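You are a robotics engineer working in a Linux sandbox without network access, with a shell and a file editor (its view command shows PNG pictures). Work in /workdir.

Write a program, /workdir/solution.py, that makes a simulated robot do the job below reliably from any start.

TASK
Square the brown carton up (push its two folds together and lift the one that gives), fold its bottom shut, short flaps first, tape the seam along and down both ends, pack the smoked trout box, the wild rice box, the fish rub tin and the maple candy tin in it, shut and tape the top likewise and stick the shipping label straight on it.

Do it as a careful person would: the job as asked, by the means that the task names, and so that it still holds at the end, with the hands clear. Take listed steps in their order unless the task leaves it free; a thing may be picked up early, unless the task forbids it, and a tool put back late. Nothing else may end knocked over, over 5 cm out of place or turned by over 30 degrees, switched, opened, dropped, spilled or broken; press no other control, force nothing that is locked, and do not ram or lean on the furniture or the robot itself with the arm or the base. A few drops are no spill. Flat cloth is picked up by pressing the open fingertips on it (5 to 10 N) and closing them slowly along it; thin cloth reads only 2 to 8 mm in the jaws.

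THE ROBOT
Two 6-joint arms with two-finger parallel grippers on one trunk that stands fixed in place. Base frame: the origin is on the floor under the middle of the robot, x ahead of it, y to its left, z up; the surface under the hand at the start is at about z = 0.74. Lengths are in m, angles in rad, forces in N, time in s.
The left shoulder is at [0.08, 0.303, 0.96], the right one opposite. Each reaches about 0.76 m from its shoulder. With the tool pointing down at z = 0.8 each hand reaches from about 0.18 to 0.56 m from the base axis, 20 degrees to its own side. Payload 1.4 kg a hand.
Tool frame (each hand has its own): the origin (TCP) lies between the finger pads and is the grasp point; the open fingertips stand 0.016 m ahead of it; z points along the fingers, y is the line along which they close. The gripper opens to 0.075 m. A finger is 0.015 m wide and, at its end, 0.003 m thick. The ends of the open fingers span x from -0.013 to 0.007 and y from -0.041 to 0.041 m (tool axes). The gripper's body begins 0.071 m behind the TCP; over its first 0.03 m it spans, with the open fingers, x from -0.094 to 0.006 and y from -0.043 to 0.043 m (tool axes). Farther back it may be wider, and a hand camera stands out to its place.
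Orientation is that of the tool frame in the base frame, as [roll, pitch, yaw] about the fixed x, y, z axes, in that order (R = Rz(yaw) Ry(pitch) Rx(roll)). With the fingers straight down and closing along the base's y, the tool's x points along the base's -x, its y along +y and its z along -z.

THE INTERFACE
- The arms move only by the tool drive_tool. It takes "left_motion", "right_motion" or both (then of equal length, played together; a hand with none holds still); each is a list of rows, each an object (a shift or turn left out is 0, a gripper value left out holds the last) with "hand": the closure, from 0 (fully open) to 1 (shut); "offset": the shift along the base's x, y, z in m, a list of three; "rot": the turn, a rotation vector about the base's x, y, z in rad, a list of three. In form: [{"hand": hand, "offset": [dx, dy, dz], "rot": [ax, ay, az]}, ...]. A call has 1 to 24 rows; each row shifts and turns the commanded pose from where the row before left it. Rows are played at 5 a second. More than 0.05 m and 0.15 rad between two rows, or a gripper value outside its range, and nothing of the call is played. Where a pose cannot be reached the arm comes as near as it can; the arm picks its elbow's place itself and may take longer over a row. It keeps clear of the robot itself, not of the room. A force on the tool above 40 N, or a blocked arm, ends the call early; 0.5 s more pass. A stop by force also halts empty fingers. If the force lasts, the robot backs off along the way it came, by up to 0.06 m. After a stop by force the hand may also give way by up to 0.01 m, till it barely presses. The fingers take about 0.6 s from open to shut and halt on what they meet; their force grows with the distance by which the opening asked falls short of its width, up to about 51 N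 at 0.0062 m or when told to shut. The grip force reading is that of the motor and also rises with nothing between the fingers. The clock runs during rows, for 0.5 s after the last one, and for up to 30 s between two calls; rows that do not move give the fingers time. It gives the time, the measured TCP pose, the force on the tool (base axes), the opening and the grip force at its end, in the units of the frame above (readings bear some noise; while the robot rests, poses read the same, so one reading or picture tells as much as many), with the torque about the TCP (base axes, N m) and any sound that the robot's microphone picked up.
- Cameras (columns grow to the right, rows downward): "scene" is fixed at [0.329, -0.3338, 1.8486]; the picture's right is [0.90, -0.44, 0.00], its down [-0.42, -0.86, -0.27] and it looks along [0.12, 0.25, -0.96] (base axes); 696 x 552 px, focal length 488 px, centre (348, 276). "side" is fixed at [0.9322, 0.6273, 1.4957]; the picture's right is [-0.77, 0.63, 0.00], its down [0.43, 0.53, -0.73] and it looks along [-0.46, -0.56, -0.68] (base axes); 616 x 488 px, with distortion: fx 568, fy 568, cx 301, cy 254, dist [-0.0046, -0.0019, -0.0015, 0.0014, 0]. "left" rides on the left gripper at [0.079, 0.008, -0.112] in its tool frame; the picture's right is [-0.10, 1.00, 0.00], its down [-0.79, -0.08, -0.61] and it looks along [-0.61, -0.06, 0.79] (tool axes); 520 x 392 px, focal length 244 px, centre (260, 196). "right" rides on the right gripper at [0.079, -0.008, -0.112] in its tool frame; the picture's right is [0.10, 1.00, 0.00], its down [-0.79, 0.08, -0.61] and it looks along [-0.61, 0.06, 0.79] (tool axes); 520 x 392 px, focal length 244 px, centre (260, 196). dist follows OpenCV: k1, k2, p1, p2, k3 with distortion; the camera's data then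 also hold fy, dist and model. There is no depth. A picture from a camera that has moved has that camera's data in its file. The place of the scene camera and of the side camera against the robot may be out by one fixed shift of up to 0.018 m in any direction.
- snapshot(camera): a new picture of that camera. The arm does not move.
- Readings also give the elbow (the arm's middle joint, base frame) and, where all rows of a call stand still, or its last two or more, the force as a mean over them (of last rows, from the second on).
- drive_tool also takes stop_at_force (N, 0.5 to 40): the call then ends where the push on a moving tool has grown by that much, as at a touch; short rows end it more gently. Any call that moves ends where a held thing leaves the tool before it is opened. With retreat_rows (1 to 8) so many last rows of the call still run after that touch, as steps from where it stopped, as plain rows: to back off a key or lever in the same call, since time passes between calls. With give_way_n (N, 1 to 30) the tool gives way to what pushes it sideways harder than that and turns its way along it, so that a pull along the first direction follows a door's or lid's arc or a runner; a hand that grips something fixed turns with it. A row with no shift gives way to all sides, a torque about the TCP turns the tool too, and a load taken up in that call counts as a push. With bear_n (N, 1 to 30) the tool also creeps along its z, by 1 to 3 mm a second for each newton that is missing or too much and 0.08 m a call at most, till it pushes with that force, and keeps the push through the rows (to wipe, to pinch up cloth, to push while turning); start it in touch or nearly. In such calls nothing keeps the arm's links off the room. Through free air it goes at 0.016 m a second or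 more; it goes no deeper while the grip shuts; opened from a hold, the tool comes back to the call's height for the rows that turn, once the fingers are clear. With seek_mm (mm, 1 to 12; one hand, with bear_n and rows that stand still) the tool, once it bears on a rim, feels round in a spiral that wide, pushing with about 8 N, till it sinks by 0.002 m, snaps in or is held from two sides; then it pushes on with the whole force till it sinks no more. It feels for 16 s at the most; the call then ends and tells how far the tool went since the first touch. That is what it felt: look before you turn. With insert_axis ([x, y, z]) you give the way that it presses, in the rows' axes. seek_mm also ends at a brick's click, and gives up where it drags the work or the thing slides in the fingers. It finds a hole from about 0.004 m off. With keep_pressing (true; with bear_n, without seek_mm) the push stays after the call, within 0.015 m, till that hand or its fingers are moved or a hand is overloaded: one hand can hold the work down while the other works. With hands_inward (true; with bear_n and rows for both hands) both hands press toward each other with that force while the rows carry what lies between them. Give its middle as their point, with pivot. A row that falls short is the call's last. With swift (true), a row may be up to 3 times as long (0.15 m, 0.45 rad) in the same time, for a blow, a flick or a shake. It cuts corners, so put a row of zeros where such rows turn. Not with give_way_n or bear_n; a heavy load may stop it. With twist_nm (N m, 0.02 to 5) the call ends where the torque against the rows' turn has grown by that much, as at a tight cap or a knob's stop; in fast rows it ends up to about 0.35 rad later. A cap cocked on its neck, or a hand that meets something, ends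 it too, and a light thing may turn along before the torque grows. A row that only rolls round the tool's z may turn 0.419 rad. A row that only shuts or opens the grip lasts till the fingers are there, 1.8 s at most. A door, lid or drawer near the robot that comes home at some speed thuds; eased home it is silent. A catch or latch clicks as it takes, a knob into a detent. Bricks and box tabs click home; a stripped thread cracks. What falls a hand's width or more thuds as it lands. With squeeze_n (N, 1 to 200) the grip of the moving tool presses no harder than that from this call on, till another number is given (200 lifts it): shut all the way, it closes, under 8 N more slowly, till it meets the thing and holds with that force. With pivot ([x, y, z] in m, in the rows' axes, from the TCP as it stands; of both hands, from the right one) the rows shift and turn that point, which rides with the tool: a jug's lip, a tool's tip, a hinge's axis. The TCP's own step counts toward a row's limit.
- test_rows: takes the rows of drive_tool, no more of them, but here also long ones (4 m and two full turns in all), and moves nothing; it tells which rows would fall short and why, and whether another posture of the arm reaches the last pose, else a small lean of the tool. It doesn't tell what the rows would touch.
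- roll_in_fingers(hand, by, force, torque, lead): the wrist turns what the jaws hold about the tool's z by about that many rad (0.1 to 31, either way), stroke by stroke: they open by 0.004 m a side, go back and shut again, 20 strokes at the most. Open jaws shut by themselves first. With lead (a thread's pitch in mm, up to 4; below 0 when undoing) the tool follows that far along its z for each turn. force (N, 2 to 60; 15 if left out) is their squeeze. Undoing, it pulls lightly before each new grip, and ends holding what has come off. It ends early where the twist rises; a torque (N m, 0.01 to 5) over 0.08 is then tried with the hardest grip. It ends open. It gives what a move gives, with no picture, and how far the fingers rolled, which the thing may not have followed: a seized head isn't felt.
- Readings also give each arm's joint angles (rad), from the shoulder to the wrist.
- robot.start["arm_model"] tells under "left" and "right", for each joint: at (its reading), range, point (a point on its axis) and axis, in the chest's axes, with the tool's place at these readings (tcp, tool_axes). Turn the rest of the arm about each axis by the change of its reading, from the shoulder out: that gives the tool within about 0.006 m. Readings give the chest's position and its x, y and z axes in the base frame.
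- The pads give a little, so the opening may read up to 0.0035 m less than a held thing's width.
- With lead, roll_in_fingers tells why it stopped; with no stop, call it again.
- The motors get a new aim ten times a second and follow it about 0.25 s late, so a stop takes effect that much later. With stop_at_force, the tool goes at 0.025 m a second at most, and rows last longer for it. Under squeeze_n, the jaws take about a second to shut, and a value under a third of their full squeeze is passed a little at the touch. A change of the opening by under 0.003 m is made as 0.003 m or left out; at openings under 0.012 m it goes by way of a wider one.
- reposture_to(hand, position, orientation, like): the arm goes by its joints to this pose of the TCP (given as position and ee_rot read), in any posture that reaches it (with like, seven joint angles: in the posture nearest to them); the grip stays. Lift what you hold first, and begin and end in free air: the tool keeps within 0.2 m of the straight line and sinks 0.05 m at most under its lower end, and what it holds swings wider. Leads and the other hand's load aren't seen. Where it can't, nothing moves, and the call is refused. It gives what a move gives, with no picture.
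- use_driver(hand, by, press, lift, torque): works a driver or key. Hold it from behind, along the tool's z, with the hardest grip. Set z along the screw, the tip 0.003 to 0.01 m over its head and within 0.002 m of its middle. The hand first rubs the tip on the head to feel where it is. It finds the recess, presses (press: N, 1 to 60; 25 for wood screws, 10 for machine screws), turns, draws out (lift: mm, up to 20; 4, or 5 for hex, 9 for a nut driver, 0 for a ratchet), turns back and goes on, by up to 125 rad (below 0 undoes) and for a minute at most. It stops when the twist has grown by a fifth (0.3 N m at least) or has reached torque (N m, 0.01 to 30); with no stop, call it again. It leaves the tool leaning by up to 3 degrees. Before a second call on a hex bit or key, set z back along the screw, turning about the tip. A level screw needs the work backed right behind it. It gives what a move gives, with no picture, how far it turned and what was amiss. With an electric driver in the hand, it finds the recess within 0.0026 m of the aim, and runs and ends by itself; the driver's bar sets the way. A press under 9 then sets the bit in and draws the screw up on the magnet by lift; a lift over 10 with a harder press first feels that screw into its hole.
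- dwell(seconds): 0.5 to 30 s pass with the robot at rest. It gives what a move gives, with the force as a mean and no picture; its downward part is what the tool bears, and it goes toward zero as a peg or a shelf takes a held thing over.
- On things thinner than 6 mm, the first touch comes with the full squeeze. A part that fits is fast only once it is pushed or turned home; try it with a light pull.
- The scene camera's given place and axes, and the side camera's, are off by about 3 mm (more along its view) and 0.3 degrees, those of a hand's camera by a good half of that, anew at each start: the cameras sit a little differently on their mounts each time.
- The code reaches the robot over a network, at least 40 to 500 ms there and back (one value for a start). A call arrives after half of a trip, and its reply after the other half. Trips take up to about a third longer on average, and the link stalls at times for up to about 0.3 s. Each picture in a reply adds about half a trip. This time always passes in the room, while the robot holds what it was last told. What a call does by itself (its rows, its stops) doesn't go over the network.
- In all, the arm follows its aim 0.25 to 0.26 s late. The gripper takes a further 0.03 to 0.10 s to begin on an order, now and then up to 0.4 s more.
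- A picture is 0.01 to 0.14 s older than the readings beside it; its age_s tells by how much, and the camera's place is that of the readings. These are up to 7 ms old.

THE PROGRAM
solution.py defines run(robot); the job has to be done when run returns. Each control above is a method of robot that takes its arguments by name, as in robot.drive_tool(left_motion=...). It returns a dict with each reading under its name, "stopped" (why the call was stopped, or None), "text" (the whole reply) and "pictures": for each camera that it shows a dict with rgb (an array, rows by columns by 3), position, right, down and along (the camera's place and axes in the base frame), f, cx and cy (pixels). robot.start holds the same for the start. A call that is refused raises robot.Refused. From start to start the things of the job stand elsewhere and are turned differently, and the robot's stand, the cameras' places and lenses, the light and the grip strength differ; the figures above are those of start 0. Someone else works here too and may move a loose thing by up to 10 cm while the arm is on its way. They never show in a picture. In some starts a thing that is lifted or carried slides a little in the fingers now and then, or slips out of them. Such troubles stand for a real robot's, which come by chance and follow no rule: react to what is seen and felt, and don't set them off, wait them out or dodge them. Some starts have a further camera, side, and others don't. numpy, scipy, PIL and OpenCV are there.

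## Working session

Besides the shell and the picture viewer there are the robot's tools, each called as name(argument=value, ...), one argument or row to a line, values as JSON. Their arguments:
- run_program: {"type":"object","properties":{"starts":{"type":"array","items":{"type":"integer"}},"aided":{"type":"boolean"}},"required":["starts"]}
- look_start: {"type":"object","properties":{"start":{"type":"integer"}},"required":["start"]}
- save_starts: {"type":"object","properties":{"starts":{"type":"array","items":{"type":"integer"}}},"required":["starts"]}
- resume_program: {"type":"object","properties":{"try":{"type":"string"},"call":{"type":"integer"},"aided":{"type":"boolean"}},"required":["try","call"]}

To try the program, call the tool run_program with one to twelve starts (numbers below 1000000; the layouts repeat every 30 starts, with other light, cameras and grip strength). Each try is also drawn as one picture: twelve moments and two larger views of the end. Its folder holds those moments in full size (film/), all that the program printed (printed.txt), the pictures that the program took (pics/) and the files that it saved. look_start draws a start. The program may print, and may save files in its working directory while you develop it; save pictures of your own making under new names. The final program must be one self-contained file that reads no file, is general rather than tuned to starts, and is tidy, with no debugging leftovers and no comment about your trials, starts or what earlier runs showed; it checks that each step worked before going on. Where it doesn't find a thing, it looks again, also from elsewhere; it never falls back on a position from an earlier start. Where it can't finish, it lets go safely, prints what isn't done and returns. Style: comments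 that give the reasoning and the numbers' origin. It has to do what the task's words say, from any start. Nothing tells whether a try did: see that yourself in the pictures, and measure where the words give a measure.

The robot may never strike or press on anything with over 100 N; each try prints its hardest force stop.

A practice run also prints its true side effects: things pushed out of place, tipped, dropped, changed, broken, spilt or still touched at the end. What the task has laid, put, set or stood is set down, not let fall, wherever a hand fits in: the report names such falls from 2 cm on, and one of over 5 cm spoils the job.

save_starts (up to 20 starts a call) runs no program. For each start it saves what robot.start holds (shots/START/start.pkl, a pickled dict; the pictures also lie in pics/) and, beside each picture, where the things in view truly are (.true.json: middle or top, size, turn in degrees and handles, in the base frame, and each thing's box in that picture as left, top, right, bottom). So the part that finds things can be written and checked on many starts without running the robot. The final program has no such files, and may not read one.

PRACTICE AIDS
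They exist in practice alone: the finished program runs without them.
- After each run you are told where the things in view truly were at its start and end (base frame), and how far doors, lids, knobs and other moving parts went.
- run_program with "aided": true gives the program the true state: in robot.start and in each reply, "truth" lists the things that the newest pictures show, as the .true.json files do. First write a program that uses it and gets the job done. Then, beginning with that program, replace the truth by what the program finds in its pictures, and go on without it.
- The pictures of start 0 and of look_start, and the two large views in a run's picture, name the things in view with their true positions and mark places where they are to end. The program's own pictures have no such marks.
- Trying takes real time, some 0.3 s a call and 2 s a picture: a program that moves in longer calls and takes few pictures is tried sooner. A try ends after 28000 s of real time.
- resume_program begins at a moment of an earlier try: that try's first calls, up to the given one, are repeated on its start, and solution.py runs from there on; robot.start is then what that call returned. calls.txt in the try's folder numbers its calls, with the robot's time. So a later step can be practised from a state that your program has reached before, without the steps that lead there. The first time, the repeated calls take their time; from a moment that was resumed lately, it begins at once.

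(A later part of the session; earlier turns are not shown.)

run_program(
  starts=[231,232,213,224,225,227,228,229,236,238,218,219],
  aided=true,
)

```text
start 231: the program ran to its end; ended at 1214 s after 647 calls; force stops 0; side effects: none; picture: runs/121_start231/film.png
truly, at the start (base frame, m): brown carton middle [0.421, 0.097, 0.742], turned 12.0 degrees; smoked trout box middle [0.334, 0.402, 0.754], turned -85.0 degrees; brown carton inside top [0.431, 0.054, 0.823], turned 12.0 degrees; wild rice box middle [0.565, 0.547, 0.758], turned -126.0 degrees; fish rub tin middle [0.673, 0.361, 0.759], turned -155.0 degrees; maple candy tin middle [0.482, 0.426, 0.759], turned 100.0 degrees; shipping label middle [0.437, -0.432, 0.815], turned -69.0 degrees; brown carton left bottom flap middle [0.411, 0.005, 0.748], turned to 0.0 degrees (shut 90.0, open 0.0); brown carton left wall middle [0.392, 0.091, 0.748], turned to 2.0 degrees (shut 90.0, open 0.0); brown carton front bottom flap middle [0.441, 0.008, 0.742], turned to 0.0 degrees (shut 90.0, open 0.0); brown carton left top flap middle [0.373, 0.176, 0.748], turned to 0.0 degrees (shut 90.0, open 0.0); brown carton front top flap middle [0.402, 0.186, 0.742], turned to 0.0 degrees (shut 90.0, open 0.0); blue tape gun middle [0.527, -0.189, 0.769], turned 24.0 degrees; brown carton back bottom flap middle [0.597, 0.042, 0.751], turned to 0.0 degrees (shut 90.0, open 0.0); brown carton back wall middle [0.578, 0.131, 0.751], turned to 178.0 degrees (shut 90.0, open 0.0); brown carton back top flap middle [0.558, 0.22, 0.751], turned to 0.0 degrees (shut 90.0, open 0.0)
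truly, at the end (base frame, m): brown carton middle [0.523, 0.072, 0.792], turned -85.0 degrees; smoked trout box middle [0.437, 0.064, 0.757], turned -175.0 degrees; brown carton inside top [0.442, 0.064, 0.748], turned -85.0 degrees; wild rice box middle [0.44, 0.067, 0.789], turned -174.0 degrees; fish rub tin middle [0.397, 0.127, 0.767], turned 120.0 degrees; maple candy tin middle [0.479, 0.13, 0.767], turned 20.0 degrees; shipping label middle [0.403, 0.063, 0.845], turned 5.0 degrees; label feeder middle [0.462, -0.423, 0.777], turned -69.0 degrees
truly, parts that move: brown carton left bottom flap turns from 90 (shut) to 0 (open) degrees: 0 at the start, -6.1 to 131.2 on the way, 89.7 at the end; brown carton left wall turns from 90 (shut) to 0 (open) degrees: 2 at the start, 2 to 135 on the way, 91.6 at the end; brown carton front bottom flap turns from 90 (shut) to 0 (open) degrees: 0 at the start, -1.4 to 90.3 on the way, 90 at the end; brown carton left top flap turns from 90 (shut) to 0 (open) degrees: 0 at the start, -5.6 to 123.1 on the way, 90 at the end; brown carton front top flap turns from 90 (shut) to 0 (open) degrees: 0 at the start, -1 to 90.4 on the way, 90.2 at the end; brown carton back bottom flap turns from 90 (shut) to 0 (open) degrees: 0 at the start, -18.2 to 90.7 on the way, 90 at the end; brown carton back wall turns from 90 (shut) to 0 (open) degrees: 178 at the start, 45 to 178 on the way, 88.4 at the end; brown carton back top flap turns from 90 (shut) to 0 (open) degrees: 0 at the start, -3.2 to 90.3 on the way, 90.3 at the end
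647 ok

start 232: the program ran to its end; ended at 1240 s after 606 calls; force stops 0; side effects: none; picture: runs/121_start232/film.png
truly, at the start (base frame, m): brown carton middle [0.485, 0.127, 0.742], turned -174.0 degrees; smoked trout box middle [0.249, 0.428, 0.754], turned -83.0 degrees; brown carton inside top [0.481, 0.171, 0.823], turned -174.0 degrees; wild rice box middle [0.355, 0.496, 0.758], turned 67.0 degrees; fish rub tin middle [0.476, 0.517, 0.759], turned -122.0 degrees; maple candy tin middle [0.531, 0.379, 0.759], turned -150.0 degrees; shipping label middle [0.385, -0.38, 0.815], turned -90.0 degrees; label feeder middle [0.411, -0.38, 0.777], turned -90.0 degrees; blue tape gun middle [0.379, -0.22, 0.769], turned 0.0 degrees; brown carton back bottom flap middle [0.317, 0.201, 0.751], turned to 0.0 degrees (shut 90.0, open 0.0); brown carton front bottom flap middle [0.476, 0.218, 0.742], turned to 0.0 degrees (shut 90.0, open 0.0); brown carton left bottom flap middle [0.506, 0.217, 0.748], turned to 0.0 degrees (shut 90.0, open 0.0); brown carton back wall middle [0.326, 0.11, 0.751], turned to 178.0 degrees (shut 90.0, open 0.0); brown carton left wall middle [0.515, 0.13, 0.748], turned to 2.0 degrees (shut 90.0, open 0.0); brown carton back top flap middle [0.336, 0.02, 0.751], turned to 0.0 degrees (shut 90.0, open 0.0); brown carton right top flap middle [0.305, 0.02, 0.745], turned to -0.0 degrees (shut 90.0, open 0.0)
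truly, at the end (base frame, m): brown carton middle [0.529, 0.027, 0.792], turned -87.0 degrees; smoked trout box middle [0.436, 0.027, 0.757], turned -177.0 degrees; brown carton inside top [0.447, 0.023, 0.748], turned -87.0 degrees; wild rice box middle [0.441, 0.028, 0.789], turned 3.0 degrees; fish rub tin middle [0.401, 0.094, 0.767], turned 152.0 degrees; maple candy tin middle [0.482, 0.097, 0.767], turned 126.0 degrees; shipping label middle [0.41, 0.032, 0.845], turned 3.0 degrees; label feeder middle [0.411, -0.38, 0.777], turned -90.0 degrees
truly, parts that move: brown carton back bottom flap turns from 90 (shut) to 0 (open) degrees: 0 at the start, -20.2 to 90.6 on the way, 90 at the end; brown carton front bottom flap turns from 90 (shut) to 0 (open) degrees: 0 at the start, -1.5 to 90.3 on the way, 90 at the end; brown carton left bottom flap turns from 90 (shut) to 0 (open) degrees: 0 at the start, -5.5 to 123.4 on the way, 89.7 at the end; brown carton back wall turns from 90 (shut) to 0 (open) degrees: 178 at the start, 45 to 178 on the way, 88.2 at the end; brown carton left wall turns from 90 (shut) to 0 (open) degrees: 2 at the start, 2 to 135 on the way, 91.8 at the end; brown carton back top flap turns from 90 (shut) to 0 (open) degrees: 0 at the start, -2.4 to 90.3 on the way, 90.1 at the end; brown carton right top flap turns from 90 (shut) to 0 (open) degrees: -0 at the start, -0.1 to 155.2 on the way, 93.7 at the end; brown carton front top flap turns from 90 (shut) to 0 (open) degrees: 0 at the start, -1.1 to 90.4 on the way, 90.1 at the end
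606 ok

start 213: the program ran to its end; ended at 1145 s after 582 calls; force stops 0; side effects: none; picture: runs/121_start213/film.png
truly, at the start (base frame, m): brown carton middle [0.33, 0.155, 0.742], turned -81.0 degrees; smoked trout box middle [0.346, 0.468, 0.754], turned 93.0 degrees; brown carton inside top [0.286, 0.148, 0.823], turned -81.0 degrees; wild rice box middle [0.483, 0.363, 0.758], turned -87.0 degrees; fish rub tin middle [0.586, 0.361, 0.759], turned -23.0 degrees; maple candy tin middle [0.469, 0.506, 0.759], turned 66.0 degrees; shipping label middle [0.55, -0.364, 0.815], turned -86.0 degrees; brown carton back bottom flap middle [0.265, -0.017, 0.751], turned to 0.0 degrees (shut 90.0, open 0.0); brown carton back wall middle [0.355, -0.003, 0.751], turned to 178.0 degrees (shut 90.0, open 0.0); brown carton front bottom flap middle [0.24, 0.14, 0.742], turned to 0.0 degrees (shut 90.0, open 0.0); brown carton back top flap middle [0.445, 0.011, 0.751], turned to 0.0 degrees (shut 90.0, open 0.0); brown carton left wall middle [0.325, 0.185, 0.748], turned to 2.0 degrees (shut 90.0, open 0.0); brown carton right top flap middle [0.446, -0.019, 0.745], turned to -0.0 degrees (shut 90.0, open 0.0); brown carton left top flap middle [0.412, 0.198, 0.748], turned to 0.0 degrees (shut 90.0, open 0.0); brown carton left bottom flap middle [0.239, 0.171, 0.748], turned to 0.0 degrees (shut 90.0, open 0.0); brown carton front top flap middle [0.42, 0.169, 0.742], turned to 0.0 degrees (shut 90.0, open 0.0)
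truly, at the end (base frame, m): brown carton middle [0.521, 0.044, 0.792], turned -85.0 degrees; smoked trout box middle [0.43, 0.039, 0.757], turned 6.0 degrees; brown carton inside top [0.44, 0.037, 0.748], turned -85.0 degrees; wild rice box middle [0.432, 0.042, 0.789], turned -174.0 degrees; fish rub tin middle [0.395, 0.105, 0.767], turned -109.0 degrees; maple candy tin middle [0.472, 0.111, 0.767], turned -17.0 degrees; shipping label middle [0.399, 0.042, 0.845], turned 5.0 degrees
truly, parts that move: brown carton back bottom flap turns from 90 (shut) to 0 (open) degrees: 0 at the start, -19.3 to 90.6 on the way, 90 at the end; brown carton back wall turns from 90 (shut) to 0 (open) degrees: 178 at the start, 45 to 178 on the way, 88.2 at the end; brown carton front bottom flap turns from 90 (shut) to 0 (open) degrees: 0 at the start, -0.8 to 90.3 on the way, 90 at the end; brown carton back top flap turns from 90 (shut) to 0 (open) degrees: 0 at the start, -2.3 to 90.3 on the way, 90.2 at the end; brown carton left wall turns from 90 (shut) to 0 (open) degrees: 2 at the start, 2 to 135 on the way, 91.8 at the end; brown carton right top flap turns from 90 (shut) to 0 (open) degrees: -0 at the start, -0 to 154.7 on the way, 94 at the end; brown carton left top flap turns from 90 (shut) to 0 (open) degrees: 0 at the start, -4.8 to 124.8 on the way, 90 at the end; brown carton left bottom flap turns from 90 (shut) to 0 (open) degrees: 0 at the start, -5.8 to 128.6 on the way, 89.7 at the end
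582 ok

start 224: the program ran to its end; ended at 1462 s after 665 calls; force stops 0; side effects: none; picture: runs/121_start224/film.png
truly, at the start (base frame, m): brown carton middle [0.477, 0.003, 0.742], turned -84.0 degrees; smoked trout box middle [0.508, 0.178, 0.754], turned -6.0 degrees; brown carton inside top [0.433, -0.002, 0.823], turned -84.0 degrees; wild rice box middle [0.527, 0.309, 0.758], turned -112.0 degrees; fish rub tin middle [0.711, 0.178, 0.759], turned -95.0 degrees; maple candy tin middle [0.694, 0.023, 0.759], turned 142.0 degrees; shipping label middle [0.649, -0.558, 0.815], turned -86.0 degrees; brown carton back bottom flap middle [0.402, -0.165, 0.751], turned to 0.0 degrees (shut 90.0, open 0.0); brown carton right bottom flap middle [0.408, -0.195, 0.745], turned to -0.0 degrees (shut 90.0, open 0.0); brown carton front bottom flap middle [0.386, -0.006, 0.742], turned to 0.0 degrees (shut 90.0, open 0.0); brown carton back wall middle [0.492, -0.157, 0.751], turned to 178.0 degrees (shut 90.0, open 0.0); brown carton left bottom flap middle [0.387, 0.024, 0.748], turned to 0.0 degrees (shut 90.0, open 0.0); brown carton right wall middle [0.495, -0.187, 0.745], turned to 2.0 degrees (shut 90.0, open 0.0); brown carton left wall middle [0.474, 0.033, 0.748], turned to 2.0 degrees (shut 90.0, open 0.0); brown carton back top flap middle [0.583, -0.148, 0.751], turned to 0.0 degrees (shut 90.0, open 0.0); brown carton front top flap middle [0.568, 0.011, 0.742], turned to 0.0 degrees (shut 90.0, open 0.0)
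truly, at the end (base frame, m): brown carton middle [0.528, -0.105, 0.792], turned -86.0 degrees; smoked trout box middle [0.44, -0.108, 0.757], turned 5.0 degrees; brown carton inside top [0.446, -0.11, 0.748], turned -86.0 degrees; wild rice box middle [0.437, -0.104, 0.789], turned -176.0 degrees; fish rub tin middle [0.4, -0.042, 0.767], turned -151.0 degrees; maple candy tin middle [0.482, -0.035, 0.767], turned 57.0 degrees; shipping label middle [0.414, -0.108, 0.845], turned 3.0 degrees
truly, parts that move: brown carton back bottom flap turns from 90 (shut) to 0 (open) degrees: 0 at the start, -19.3 to 90.6 on the way, 90 at the end; brown carton right bottom flap turns from 90 (shut) to 0 (open) degrees: -0 at the start, -0 to 155.2 on the way, 90.7 at the end; brown carton front bottom flap turns from 90 (shut) to 0 (open) degrees: 0 at the start, -0.5 to 90.3 on the way, 90 at the end; brown carton back wall turns from 90 (shut) to 0 (open) degrees: 178 at the start, 45 to 178 on the way, 88.3 at the end; brown carton left bottom flap turns from 90 (shut) to 0 (open) degrees: 0 at the start, -5.2 to 128.7 on the way, 89.7 at the end; brown carton right wall turns from 90 (shut) to 0 (open) degrees: 2 at the start, 2 to 135 on the way, 91.8 at the end; brown carton left wall turns from 90 (shut) to 0 (open) degrees: 2 at the start, 2 to 135 on the way, 91.8 at the end; brown carton back top flap turns from 90 (shut) to 0 (open) degrees: 0 at the start, -2.2 to 90.3 on the way, 90.3 at the end
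665 ok

start 225: the program ran to its end; ended at 1168 s after 612 calls; force stops 0; side effects: none; picture: runs/121_start225/film.png
truly, at the start (base frame, m): brown carton middle [0.519, 0.168, 0.742], turned -77.0 degrees; smoked trout box middle [0.298, 0.294, 0.754], turned 163.0 degrees; brown carton inside top [0.476, 0.157, 0.823], turned -77.0 degrees; wild rice box middle [0.45, 0.397, 0.758], turned -53.0 degrees; fish rub tin middle [0.434, 0.513, 0.759], turned -20.0 degrees; maple candy tin middle [0.578, 0.346, 0.759], turned 176.0 degrees; shipping label middle [0.572, -0.449, 0.815], turned -114.0 degrees; brown carton back bottom flap middle [0.468, -0.009, 0.751], turned to 0.0 degrees (shut 90.0, open 0.0); brown carton right bottom flap middle [0.478, -0.037, 0.745], turned to -0.0 degrees (shut 90.0, open 0.0); brown carton front bottom flap middle [0.431, 0.147, 0.742], turned to 0.0 degrees (shut 90.0, open 0.0); brown carton left bottom flap middle [0.427, 0.177, 0.748], turned to 0.0 degrees (shut 90.0, open 0.0); brown carton left wall middle [0.512, 0.197, 0.748], turned to 2.0 degrees (shut 90.0, open 0.0); brown carton back wall middle [0.557, 0.012, 0.751], turned to 178.0 degrees (shut 90.0, open 0.0); brown carton left top flap middle [0.597, 0.217, 0.748], turned to 0.0 degrees (shut 90.0, open 0.0); blue tape gun middle [0.475, -0.266, 0.769], turned 10.0 degrees; brown carton front top flap middle [0.608, 0.189, 0.742], turned to 0.0 degrees (shut 90.0, open 0.0)
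truly, at the end (base frame, m): brown carton middle [0.532, -0.014, 0.792], turned -85.0 degrees; smoked trout box middle [0.438, -0.024, 0.759], turned -176.0 degrees; brown carton inside top [0.45, -0.021, 0.748], turned -85.0 degrees; wild rice box middle [0.446, -0.02, 0.791], turned -176.0 degrees; fish rub tin middle [0.405, 0.04, 0.767], turned -105.0 degrees; maple candy tin middle [0.488, 0.049, 0.767], turned 171.0 degrees; shipping label middle [0.409, -0.023, 0.845], turned 4.0 degrees
truly, parts that move: brown carton back bottom flap turns from 90 (shut) to 0 (open) degrees: 0 at the start, -18.5 to 90.5 on the way, 90 at the end; brown carton right bottom flap turns from 90 (shut) to 0 (open) degrees: -0 at the start, -0 to 155.6 on the way, 89.7 at the end; brown carton front bottom flap turns from 90 (shut) to 0 (open) degrees: 0 at the start, -1.4 to 90.3 on the way, 90 at the end; brown carton left bottom flap turns from 90 (shut) to 0 (open) degrees: 0 at the start, -5 to 125.3 on the way, 89.7 at the end; brown carton left wall turns from 90 (shut) to 0 (open) degrees: 2 at the start, 2 to 135 on the way, 91.8 at the end; brown carton back wall turns from 90 (shut) to 0 (open) degrees: 178 at the start, 45 to 178 on the way, 88.2 at the end; brown carton left top flap turns from 90 (shut) to 0 (open) degrees: 0 at the start, -5.6 to 127.7 on the way, 90 at the end; brown carton front top flap turns from 90 (shut) to 0 (open) degrees: 0 at the start, -3.4 to 90.4 on the way, 90.2 at the end
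612 ok

start 227: the program ran to its end; ended at 1302 s after 666 calls; force stops 0; side effects: none; picture: runs/121_start227/film.png
truly, at the start (base frame, m): brown carton middle [0.48, 0.0, 0.742], turned -90.0 degrees; smoked trout box middle [0.364, 0.272, 0.754], turned -78.0 degrees; brown carton inside top [0.435, 0.0, 0.823], turned -90.0 degrees; wild rice box middle [0.477, 0.293, 0.758], turned 51.0 degrees; fish rub tin middle [0.635, 0.278, 0.759], turned 116.0 degrees; maple candy tin middle [0.61, 0.19, 0.759], turned 130.0 degrees; shipping label middle [0.485, -0.53, 0.815], turned -90.0 degrees; brown carton back bottom flap middle [0.389, -0.16, 0.751], turned to 0.0 degrees (shut 90.0, open 0.0); brown carton right bottom flap middle [0.393, -0.19, 0.745], turned to -0.0 degrees (shut 90.0, open 0.0); brown carton front bottom flap middle [0.389, 0.0, 0.742], turned to 0.0 degrees (shut 90.0, open 0.0); brown carton left bottom flap middle [0.393, 0.03, 0.748], turned to 0.0 degrees (shut 90.0, open 0.0); brown carton back wall middle [0.48, -0.16, 0.751], turned to 178.0 degrees (shut 90.0, open 0.0); brown carton right wall middle [0.48, -0.19, 0.745], turned to 2.0 degrees (shut 90.0, open 0.0); brown carton left wall middle [0.48, 0.03, 0.748], turned to 2.0 degrees (shut 90.0, open 0.0); brown carton back top flap middle [0.571, -0.16, 0.751], turned to 0.0 degrees (shut 90.0, open 0.0); brown carton front top flap middle [0.571, 0.0, 0.742], turned to 0.0 degrees (shut 90.0, open 0.0)
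truly, at the end (base frame, m): brown carton middle [0.53, -0.105, 0.792], turned -86.0 degrees; smoked trout box middle [0.444, -0.11, 0.757], turned -175.0 degrees; brown carton inside top [0.449, -0.111, 0.748], turned -86.0 degrees; wild rice box middle [0.44, -0.107, 0.789], turned 5.0 degrees; fish rub tin middle [0.404, -0.044, 0.767], turned 29.0 degrees; maple candy tin middle [0.481, -0.036, 0.767], turned 45.0 degrees; shipping label middle [0.415, -0.112, 0.845], turned 2.0 degrees; label feeder middle [0.511, -0.53, 0.777], turned -90.0 degrees
truly, parts that move: brown carton back bottom flap turns from 90 (shut) to 0 (open) degrees: 0 at the start, -18.9 to 90.6 on the way, 90 at the end; brown carton right bottom flap turns from 90 (shut) to 0 (open) degrees: -0 at the start, -0.2 to 156.4 on the way, 91.5 at the end; brown carton front bottom flap turns from 90 (shut) to 0 (open) degrees: 0 at the start, -0.8 to 90.3 on the way, 90 at the end; brown carton left bottom flap turns from 90 (shut) to 0 (open) degrees: 0 at the start, -5.9 to 133 on the way, 89.7 at the end; brown carton back wall turns from 90 (shut) to 0 (open) degrees: 178 at the start, 45 to 178 on the way, 88.2 at the end; brown carton right wall turns from 90 (shut) to 0 (open) degrees: 2 at the start, 2 to 135 on the way, 91.8 at the end; brown carton left wall turns from 90 (shut) to 0 (open) degrees: 2 at the start, 2 to 135 on the way, 91.8 at the end; brown carton back top flap turns from 90 (shut) to 0 (open) degrees: 0 at the start, -2.5 to 90.3 on the way, 90.3 at the end
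666 ok

start 228: the program ran to its end; ended at 1429 s after 703 calls; force stops 0; side effects: none; picture: runs/121_start228/film.png
truly, at the start (base frame, m): smoked trout box middle [0.296, 0.139, 0.754], turned -22.0 degrees; brown carton inside top [0.452, -0.031, 0.823], turned -91.0 degrees; wild rice box middle [0.43, 0.147, 0.758], turned -95.0 degrees; fish rub tin middle [0.504, 0.274, 0.759], turned -51.0 degrees; maple candy tin middle [0.534, 0.186, 0.759], turned -112.0 degrees; shipping label middle [0.367, -0.617, 0.815], turned -50.0 degrees; brown carton back bottom flap middle [0.402, -0.19, 0.751], turned to 0.0 degrees (shut 90.0, open 0.0); brown carton left bottom flap middle [0.41, 0.0, 0.748], turned to 0.0 degrees (shut 90.0, open 0.0); brown carton right bottom flap middle [0.405, -0.22, 0.745], turned to -0.0 degrees (shut 90.0, open 0.0); brown carton front bottom flap middle [0.405, -0.03, 0.742], turned to 0.0 degrees (shut 90.0, open 0.0); brown carton back wall middle [0.493, -0.192, 0.751], turned to 178.0 degrees (shut 90.0, open 0.0); brown carton left wall middle [0.497, -0.002, 0.748], turned to 2.0 degrees (shut 90.0, open 0.0); brown carton left top flap middle [0.585, -0.004, 0.748], turned to 0.0 degrees (shut 90.0, open 0.0); brown carton back top flap middle [0.584, -0.194, 0.751], turned to 0.0 degrees (shut 90.0, open 0.0); brown carton right top flap middle [0.58, -0.224, 0.745], turned to -0.0 degrees (shut 90.0, open 0.0); blue tape gun middle [0.452, -0.397, 0.769], turned 9.0 degrees
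truly, at the end (base frame, m): brown carton middle [0.53, -0.113, 0.792], turned -87.0 degrees; smoked trout box middle [0.444, -0.114, 0.757], turned 5.0 degrees; brown carton inside top [0.448, -0.117, 0.748], turned -87.0 degrees; wild rice box middle [0.446, -0.113, 0.789], turned -175.0 degrees; fish rub tin middle [0.406, -0.055, 0.767], turned -129.0 degrees; maple candy tin middle [0.486, -0.056, 0.767], turned 160.0 degrees; shipping label middle [0.415, -0.127, 0.845], turned 3.0 degrees; label feeder middle [0.387, -0.6, 0.777], turned -50.0 degrees; blue tape gun middle [0.457, -0.397, 0.769], turned 9.0 degrees
truly, parts that move: brown carton back bottom flap turns from 90 (shut) to 0 (open) degrees: 0 at the start, -18.4 to 90.6 on the way, 90 at the end; brown carton left bottom flap turns from 90 (shut) to 0 (open) degrees: 0 at the start, -5.4 to 127 on the way, 89.7 at the end; brown carton right bottom flap turns from 90 (shut) to 0 (open) degrees: -0 at the start, -0 to 155.3 on the way, 89.7 at the end; brown carton front bottom flap turns from 90 (shut) to 0 (open) degrees: 0 at the start, -0.1 to 90.3 on the way, 90 at the end; brown carton back wall turns from 90 (shut) to 0 (open) degrees: 178 at the start, 45 to 178 on the way, 88.2 at the end; brown carton left wall turns from 90 (shut) to 0 (open) degrees: 2 at the start, 2 to 135 on the way, 91.8 at the end; brown carton left top flap turns from 90 (shut) to 0 (open) degrees: 0 at the start, -5.2 to 127.1 on the way, 90 at the end; brown carton back top flap turns from 90 (shut) to 0 (open) degrees: 0 at the start, -1.7 to 90.3 on the way, 90.3 at the end
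703 ok

start 229: the program ran to its end; ended at 1200 s after 622 calls; force stops 0; side effects: none; picture: runs/121_start229/film.png
truly, at the start (base frame, m): brown carton middle [0.298, 0.118, 0.742], turned -74.0 degrees; smoked trout box middle [0.236, 0.407, 0.754], turned -85.0 degrees; brown carton inside top [0.255, 0.105, 0.823], turned -74.0 degrees; wild rice box middle [0.359, 0.424, 0.758], turned 171.0 degrees; fish rub tin middle [0.401, 0.308, 0.759], turned -86.0 degrees; maple candy tin middle [0.502, 0.335, 0.759], turned -58.0 degrees; shipping label middle [0.459, -0.416, 0.815], turned -112.0 degrees; brown carton back bottom flap middle [0.256, -0.061, 0.751], turned to 0.0 degrees (shut 90.0, open 0.0); brown carton back wall middle [0.343, -0.035, 0.751], turned to 178.0 degrees (shut 90.0, open 0.0); brown carton front bottom flap middle [0.211, 0.092, 0.742], turned to 0.0 degrees (shut 90.0, open 0.0); brown carton left bottom flap middle [0.206, 0.122, 0.748], turned to 0.0 degrees (shut 90.0, open 0.0); brown carton left wall middle [0.29, 0.147, 0.748], turned to 2.0 degrees (shut 90.0, open 0.0); brown carton right bottom flap middle [0.268, -0.089, 0.745], turned to -0.0 degrees (shut 90.0, open 0.0); brown carton right wall middle [0.352, -0.065, 0.745], turned to 2.0 degrees (shut 90.0, open 0.0); brown carton back top flap middle [0.431, -0.01, 0.751], turned to 0.0 degrees (shut 90.0, open 0.0); brown carton front top flap middle [0.386, 0.144, 0.742], turned to 0.0 degrees (shut 90.0, open 0.0)
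truly, at the end (base frame, m): smoked trout box middle [0.44, 0.004, 0.757], turned -177.0 degrees; brown carton inside top [0.445, 0.002, 0.748], turned -86.0 degrees; wild rice box middle [0.437, 0.006, 0.789], turned -176.0 degrees; fish rub tin middle [0.403, 0.071, 0.767], turned -154.0 degrees; maple candy tin middle [0.483, 0.076, 0.767], turned -145.0 degrees; shipping label middle [0.411, 0.012, 0.845], turned 1.0 degrees; label feeder middle [0.483, -0.425, 0.777], turned -112.0 degrees
truly, parts that move: brown carton back bottom flap turns from 90 (shut) to 0 (open) degrees: 0 at the start, -20 to 90.6 on the way, 90 at the end; brown carton back wall turns from 90 (shut) to 0 (open) degrees: 178 at the start, 45 to 178 on the way, 88.2 at the end; brown carton front bottom flap turns from 90 (shut) to 0 (open) degrees: 0 at the start, -0.2 to 90.3 on the way, 90 at the end; brown carton left bottom flap turns from 90 (shut) to 0 (open) degrees: 0 at the start, -5.4 to 130.5 on the way, 89.7 at the end; brown carton left wall turns from 90 (shut) to 0 (open) degrees: 2 at the start, 2 to 135 on the way, 91.8 at the end; brown carton right bottom flap turns from 90 (shut) to 0 (open) degrees: -0 at the start, -0.2 to 154.2 on the way, 90.1 at the end; brown carton right wall turns from 90 (shut) to 0 (open) degrees: 2 at the start, 2 to 135 on the way, 91.8 at the end; brown carton back top flap turns from 90 (shut) to 0 (open) degrees: 0 at the start, -1.5 to 90.3 on the way, 90.1 at the end
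622 ok

start 236: the program ran to its end; ended at 1130 s after 605 calls; force stops 0; side effects: none; picture: runs/121_start236/film.png
truly, at the start (base frame, m): brown carton middle [0.552, 0.157, 0.742], turned -94.0 degrees; smoked trout box middle [0.364, 0.412, 0.754], turned -110.0 degrees; brown carton inside top [0.508, 0.16, 0.823], turned -94.0 degrees; wild rice box middle [0.46, 0.48, 0.758], turned 105.0 degrees; fish rub tin middle [0.352, 0.271, 0.759], turned -113.0 degrees; maple candy tin middle [0.478, 0.33, 0.759], turned 50.0 degrees; shipping label middle [0.485, -0.38, 0.815], turned -90.0 degrees; brown carton back bottom flap middle [0.45, 0.004, 0.751], turned to 0.0 degrees (shut 90.0, open 0.0); brown carton right bottom flap middle [0.452, -0.026, 0.745], turned to -0.0 degrees (shut 90.0, open 0.0); brown carton front bottom flap middle [0.461, 0.163, 0.742], turned to 0.0 degrees (shut 90.0, open 0.0); brown carton back wall middle [0.542, -0.002, 0.751], turned to 178.0 degrees (shut 90.0, open 0.0); brown carton left bottom flap middle [0.467, 0.193, 0.748], turned to 0.0 degrees (shut 90.0, open 0.0); blue tape gun middle [0.479, -0.22, 0.769], turned 0.0 degrees; brown carton left wall middle [0.554, 0.187, 0.748], turned to 2.0 degrees (shut 90.0, open 0.0); brown carton back top flap middle [0.633, -0.009, 0.751], turned to 0.0 degrees (shut 90.0, open 0.0)
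truly, at the end (base frame, m): brown carton middle [0.529, 0.027, 0.792], turned -86.0 degrees; smoked trout box middle [0.442, 0.019, 0.757], turned -176.0 degrees; brown carton inside top [0.447, 0.02, 0.748], turned -86.0 degrees; wild rice box middle [0.442, 0.02, 0.789], turned 5.0 degrees; fish rub tin middle [0.404, 0.082, 0.767], turned 161.0 degrees; maple candy tin middle [0.477, 0.086, 0.767], turned -35.0 degrees; shipping label middle [0.409, 0.02, 0.845], turned 4.0 degrees
truly, parts that move: brown carton back bottom flap turns from 90 (shut) to 0 (open) degrees: 0 at the start, -18.8 to 90.6 on the way, 90 at the end; brown carton right bottom flap turns from 90 (shut) to 0 (open) degrees: -0 at the start, -0 to 155.6 on the way, 89.8 at the end; brown carton front bottom flap turns from 90 (shut) to 0 (open) degrees: 0 at the start, -1.5 to 90.3 on the way, 90 at the end; brown carton back wall turns from 90 (shut) to 0 (open) degrees: 178 at the start, 45 to 178 on the way, 88.2 at the end; brown carton left bottom flap turns from 90 (shut) to 0 (open) degrees: 0 at the start, -5.6 to 131.5 on the way, 89.7 at the end; brown carton left wall turns from 90 (shut) to 0 (open) degrees: 2 at the start, 2 to 135 on the way, 91.8 at the end; brown carton back top flap turns from 90 (shut) to 0 (open) degrees: 0 at the start, -1.5 to 90.3 on the way, 90.3 at the end; brown carton left top flap turns from 90 (shut) to 0 (open) degrees: 0 at the start, -5.9 to 126.7 on the way, 90 at the end
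605 ok

start 238: the program ran to its end; ended at 1520 s after 656 calls; force stops 0; side effects: none; picture: runs/121_start238/film.png
truly, at the start (base frame, m): brown carton middle [0.493, -0.05, 0.742], turned -88.0 degrees; smoked trout box middle [0.36, 0.162, 0.754], turned 65.0 degrees; brown carton inside top [0.448, -0.051, 0.823], turned -88.0 degrees; wild rice box middle [0.498, 0.265, 0.758], turned -148.0 degrees; fish rub tin middle [0.715, 0.164, 0.759], turned -100.0 degrees; maple candy tin middle [0.522, 0.136, 0.759], turned -13.0 degrees; shipping label middle [0.574, -0.583, 0.815], turned -114.0 degrees; brown carton back bottom flap middle [0.406, -0.213, 0.751], turned to 0.0 degrees (shut 90.0, open 0.0); brown carton left bottom flap middle [0.405, -0.022, 0.748], turned to 0.0 degrees (shut 90.0, open 0.0); brown carton front bottom flap middle [0.401, -0.053, 0.742], turned to 0.0 degrees (shut 90.0, open 0.0); brown carton left wall middle [0.492, -0.02, 0.748], turned to 2.0 degrees (shut 90.0, open 0.0); brown carton back wall middle [0.497, -0.21, 0.751], turned to 178.0 degrees (shut 90.0, open 0.0); blue tape gun middle [0.45, -0.386, 0.769], turned 0.0 degrees; brown carton left top flap middle [0.579, -0.018, 0.748], turned to 0.0 degrees (shut 90.0, open 0.0); brown carton back top flap middle [0.588, -0.208, 0.751], turned to 0.0 degrees (shut 90.0, open 0.0); brown carton front top flap middle [0.584, -0.048, 0.742], turned to 0.0 degrees (shut 90.0, open 0.0)
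truly, at the end (base frame, m): brown carton middle [0.531, -0.106, 0.792], turned -87.0 degrees; smoked trout box middle [0.44, -0.11, 0.757], turned 4.0 degrees; brown carton inside top [0.449, -0.111, 0.748], turned -87.0 degrees; wild rice box middle [0.441, -0.106, 0.789], turned -176.0 degrees; fish rub tin middle [0.405, -0.044, 0.767], turned 152.0 degrees; maple candy tin middle [0.489, -0.039, 0.767], turned -80.0 degrees; shipping label middle [0.413, -0.12, 0.845], turned 3.0 degrees; blue tape gun middle [0.451, -0.386, 0.769], turned 0.0 degrees
truly, parts that move: brown carton back bottom flap turns from 90 (shut) to 0 (open) degrees: 0 at the start, -18.8 to 90.7 on the way, 90 at the end; brown carton left bottom flap turns from 90 (shut) to 0 (open) degrees: 0 at the start, -5.5 to 129.6 on the way, 89.7 at the end; brown carton front bottom flap turns from 90 (shut) to 0 (open) degrees: 0 at the start, 0 to 90.3 on the way, 90 at the end; brown carton left wall turns from 90 (shut) to 0 (open) degrees: 2 at the start, 2 to 135 on the way, 91.7 at the end; brown carton back wall turns from 90 (shut) to 0 (open) degrees: 178 at the start, 45 to 178 on the way, 88.3 at the end; brown carton left top flap turns from 90 (shut) to 0 (open) degrees: 0 at the start, -5.1 to 127 on the way, 90 at the end; brown carton back top flap turns from 90 (shut) to 0 (open) degrees: 0 at the start, -1.9 to 90.3 on the way, 90.3 at the end; brown carton front top flap turns from 90 (shut) to 0 (open) degrees: 0 at the start, -2.5 to 90.4 on the way, 90.1 at the end
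656 ok

start 218: the program ran to its end; ended at 1215 s after 645 calls; force stops 0; side effects: none; picture: runs/121_start218/film.png
truly, at the start (base frame, m): brown carton middle [0.382, -0.035, 0.742], turned -119.0 degrees; smoked trout box middle [0.355, 0.342, 0.754], turned 151.0 degrees; brown carton inside top [0.342, -0.014, 0.824], turned -119.0 degrees; wild rice box middle [0.301, 0.182, 0.758], turned 172.0 degrees; fish rub tin middle [0.456, 0.207, 0.759], turned -176.0 degrees; maple candy tin middle [0.538, 0.139, 0.759], turned 142.0 degrees; shipping label middle [0.325, -0.566, 0.815], turned -110.0 degrees; brown carton back bottom flap middle [0.224, -0.13, 0.751], turned to 0.0 degrees (shut 90.0, open 0.0); brown carton back wall middle [0.304, -0.175, 0.751], turned to 178.0 degrees (shut 90.0, open 0.0); brown carton front bottom flap middle [0.302, 0.01, 0.742], turned to 0.0 degrees (shut 90.0, open 0.0); brown carton left bottom flap middle [0.32, 0.034, 0.749], turned to 0.0 degrees (shut 90.0, open 0.0); brown carton left wall middle [0.396, -0.009, 0.749], turned to 2.0 degrees (shut 90.0, open 0.0); brown carton back top flap middle [0.384, -0.219, 0.751], turned to 0.1 degrees (shut 90.0, open 0.0); brown carton front top flap middle [0.461, -0.079, 0.742], turned to 0.0 degrees (shut 90.0, open 0.0); brown carton left top flap middle [0.473, -0.051, 0.749], turned to 0.0 degrees (shut 90.0, open 0.0); blue tape gun middle [0.424, -0.328, 0.769], turned -6.0 degrees
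truly, at the end (base frame, m): brown carton middle [0.53, -0.083, 0.792], turned -85.0 degrees; smoked trout box middle [0.445, -0.088, 0.757], turned -176.0 degrees; brown carton inside top [0.448, -0.09, 0.748], turned -85.0 degrees; wild rice box middle [0.449, -0.085, 0.789], turned -174.0 degrees; fish rub tin middle [0.407, -0.023, 0.767], turned 104.0 degrees; maple candy tin middle [0.485, -0.012, 0.767], turned 8.0 degrees; shipping label middle [0.409, -0.094, 0.845], turned 4.0 degrees; label feeder middle [0.35, -0.575, 0.777], turned -110.0 degrees; blue tape gun middle [0.418, -0.328, 0.769], turned -5.0 degrees
truly, parts that move: brown carton back bottom flap turns from 90 (shut) to 0 (open) degrees: 0 at the start, -20.6 to 90.5 on the way, 90 at the end; brown carton back wall turns from 90 (shut) to 0 (open) degrees: 178 at the start, 45 to 178 on the way, 88.2 at the end; brown carton front bottom flap turns from 90 (shut) to 0 (open) degrees: 0 at the start, -0.2 to 90.3 on the way, 90 at the end; brown carton left bottom flap turns from 90 (shut) to 0 (open) degrees: 0 at the start, -6 to 127.4 on the way, 89.7 at the end; brown carton left wall turns from 90 (shut) to 0 (open) degrees: 2 at the start, 2 to 135 on the way, 91.8 at the end; brown carton back top flap turns from 90 (shut) to 0 (open) degrees: 0.1 at the start, -1.5 to 90.3 on the way, 90.2 at the end; brown carton front top flap turns from 90 (shut) to 0 (open) degrees: 0 at the start, -1.8 to 90.4 on the way, 90.2 at the end; brown carton left top flap turns from 90 (shut) to 0 (open) degrees: 0 at the start, -6.2 to 125.3 on the way, 89.9 at the end
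645 ok

start 219: the program ran to its end; ended at 1420 s after 660 calls; force stops 0; side effects: none; picture: runs/121_start219/film.png
truly, at the start (base frame, m): brown carton middle [0.456, 0.091, 0.742], turned -108.0 degrees; smoked trout box middle [0.494, 0.433, 0.754], turned 149.0 degrees; brown carton inside top [0.414, 0.105, 0.823], turned -108.0 degrees; wild rice box middle [0.677, 0.39, 0.758], turned -89.0 degrees; fish rub tin middle [0.527, 0.288, 0.759], turned 164.0 degrees; maple candy tin middle [0.344, 0.409, 0.759], turned -23.0 degrees; shipping label middle [0.437, -0.427, 0.815], turned -93.0 degrees; brown carton back bottom flap middle [0.32, -0.032, 0.751], turned to 0.0 degrees (shut 90.0, open 0.0); brown carton right bottom flap middle [0.314, -0.062, 0.745], turned to -0.0 degrees (shut 90.0, open 0.0); brown carton back wall middle [0.407, -0.061, 0.751], turned to 178.0 degrees (shut 90.0, open 0.0); brown carton right wall middle [0.397, -0.09, 0.745], turned to 2.0 degrees (shut 90.0, open 0.0); brown carton front bottom flap middle [0.369, 0.12, 0.742], turned to 0.0 degrees (shut 90.0, open 0.0); brown carton left bottom flap middle [0.382, 0.147, 0.748], turned to 0.0 degrees (shut 90.0, open 0.0); brown carton left wall middle [0.466, 0.12, 0.748], turned to 2.0 degrees (shut 90.0, open 0.0); brown carton back top flap middle [0.494, -0.089, 0.751], turned to 0.0 degrees (shut 90.0, open 0.0); brown carton right top flap middle [0.481, -0.116, 0.745], turned to -0.0 degrees (shut 90.0, open 0.0)
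truly, at the end (base frame, m): brown carton middle [0.524, 0.003, 0.792], turned -86.0 degrees; smoked trout box middle [0.434, -0.001, 0.757], turned -175.0 degrees; brown carton inside top [0.443, -0.002, 0.748], turned -86.0 degrees; wild rice box middle [0.437, 0.002, 0.789], turned -176.0 degrees; fish rub tin middle [0.4, 0.062, 0.767], turned 79.0 degrees; maple candy tin middle [0.482, 0.068, 0.767], turned -109.0 degrees; shipping label middle [0.405, -0.01, 0.845], turned 4.0 degrees; label feeder middle [0.463, -0.428, 0.777], turned -93.0 degrees
truly, parts that move: brown carton back bottom flap turns from 90 (shut) to 0 (open) degrees: 0 at the start, -18.7 to 90.5 on the way, 90 at the end; brown carton right bottom flap turns from 90 (shut) to 0 (open) degrees: -0 at the start, -0 to 156.1 on the way, 91.3 at the end; brown carton back wall turns from 90 (shut) to 0 (open) degrees: 178 at the start, 45 to 178 on the way, 88.3 at the end; brown carton right wall turns from 90 (shut) to 0 (open) degrees: 2 at the start, 2 to 135 on the way, 91.7 at the end; brown carton front bottom flap turns from 90 (shut) to 0 (open) degrees: 0 at the start, -1.2 to 90.3 on the way, 90 at the end; brown carton left bottom flap turns from 90 (shut) to 0 (open) degrees: 0 at the start, -5.5 to 129.2 on the way, 89.7 at the end; brown carton left wall turns from 90 (shut) to 0 (open) degrees: 2 at the start, 2 to 135 on the way, 91.7 at the end; brown carton back top flap turns from 90 (shut) to 0 (open) degrees: 0 at the start, -2.5 to 90.3 on the way, 90.3 at the end
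660 ok
```

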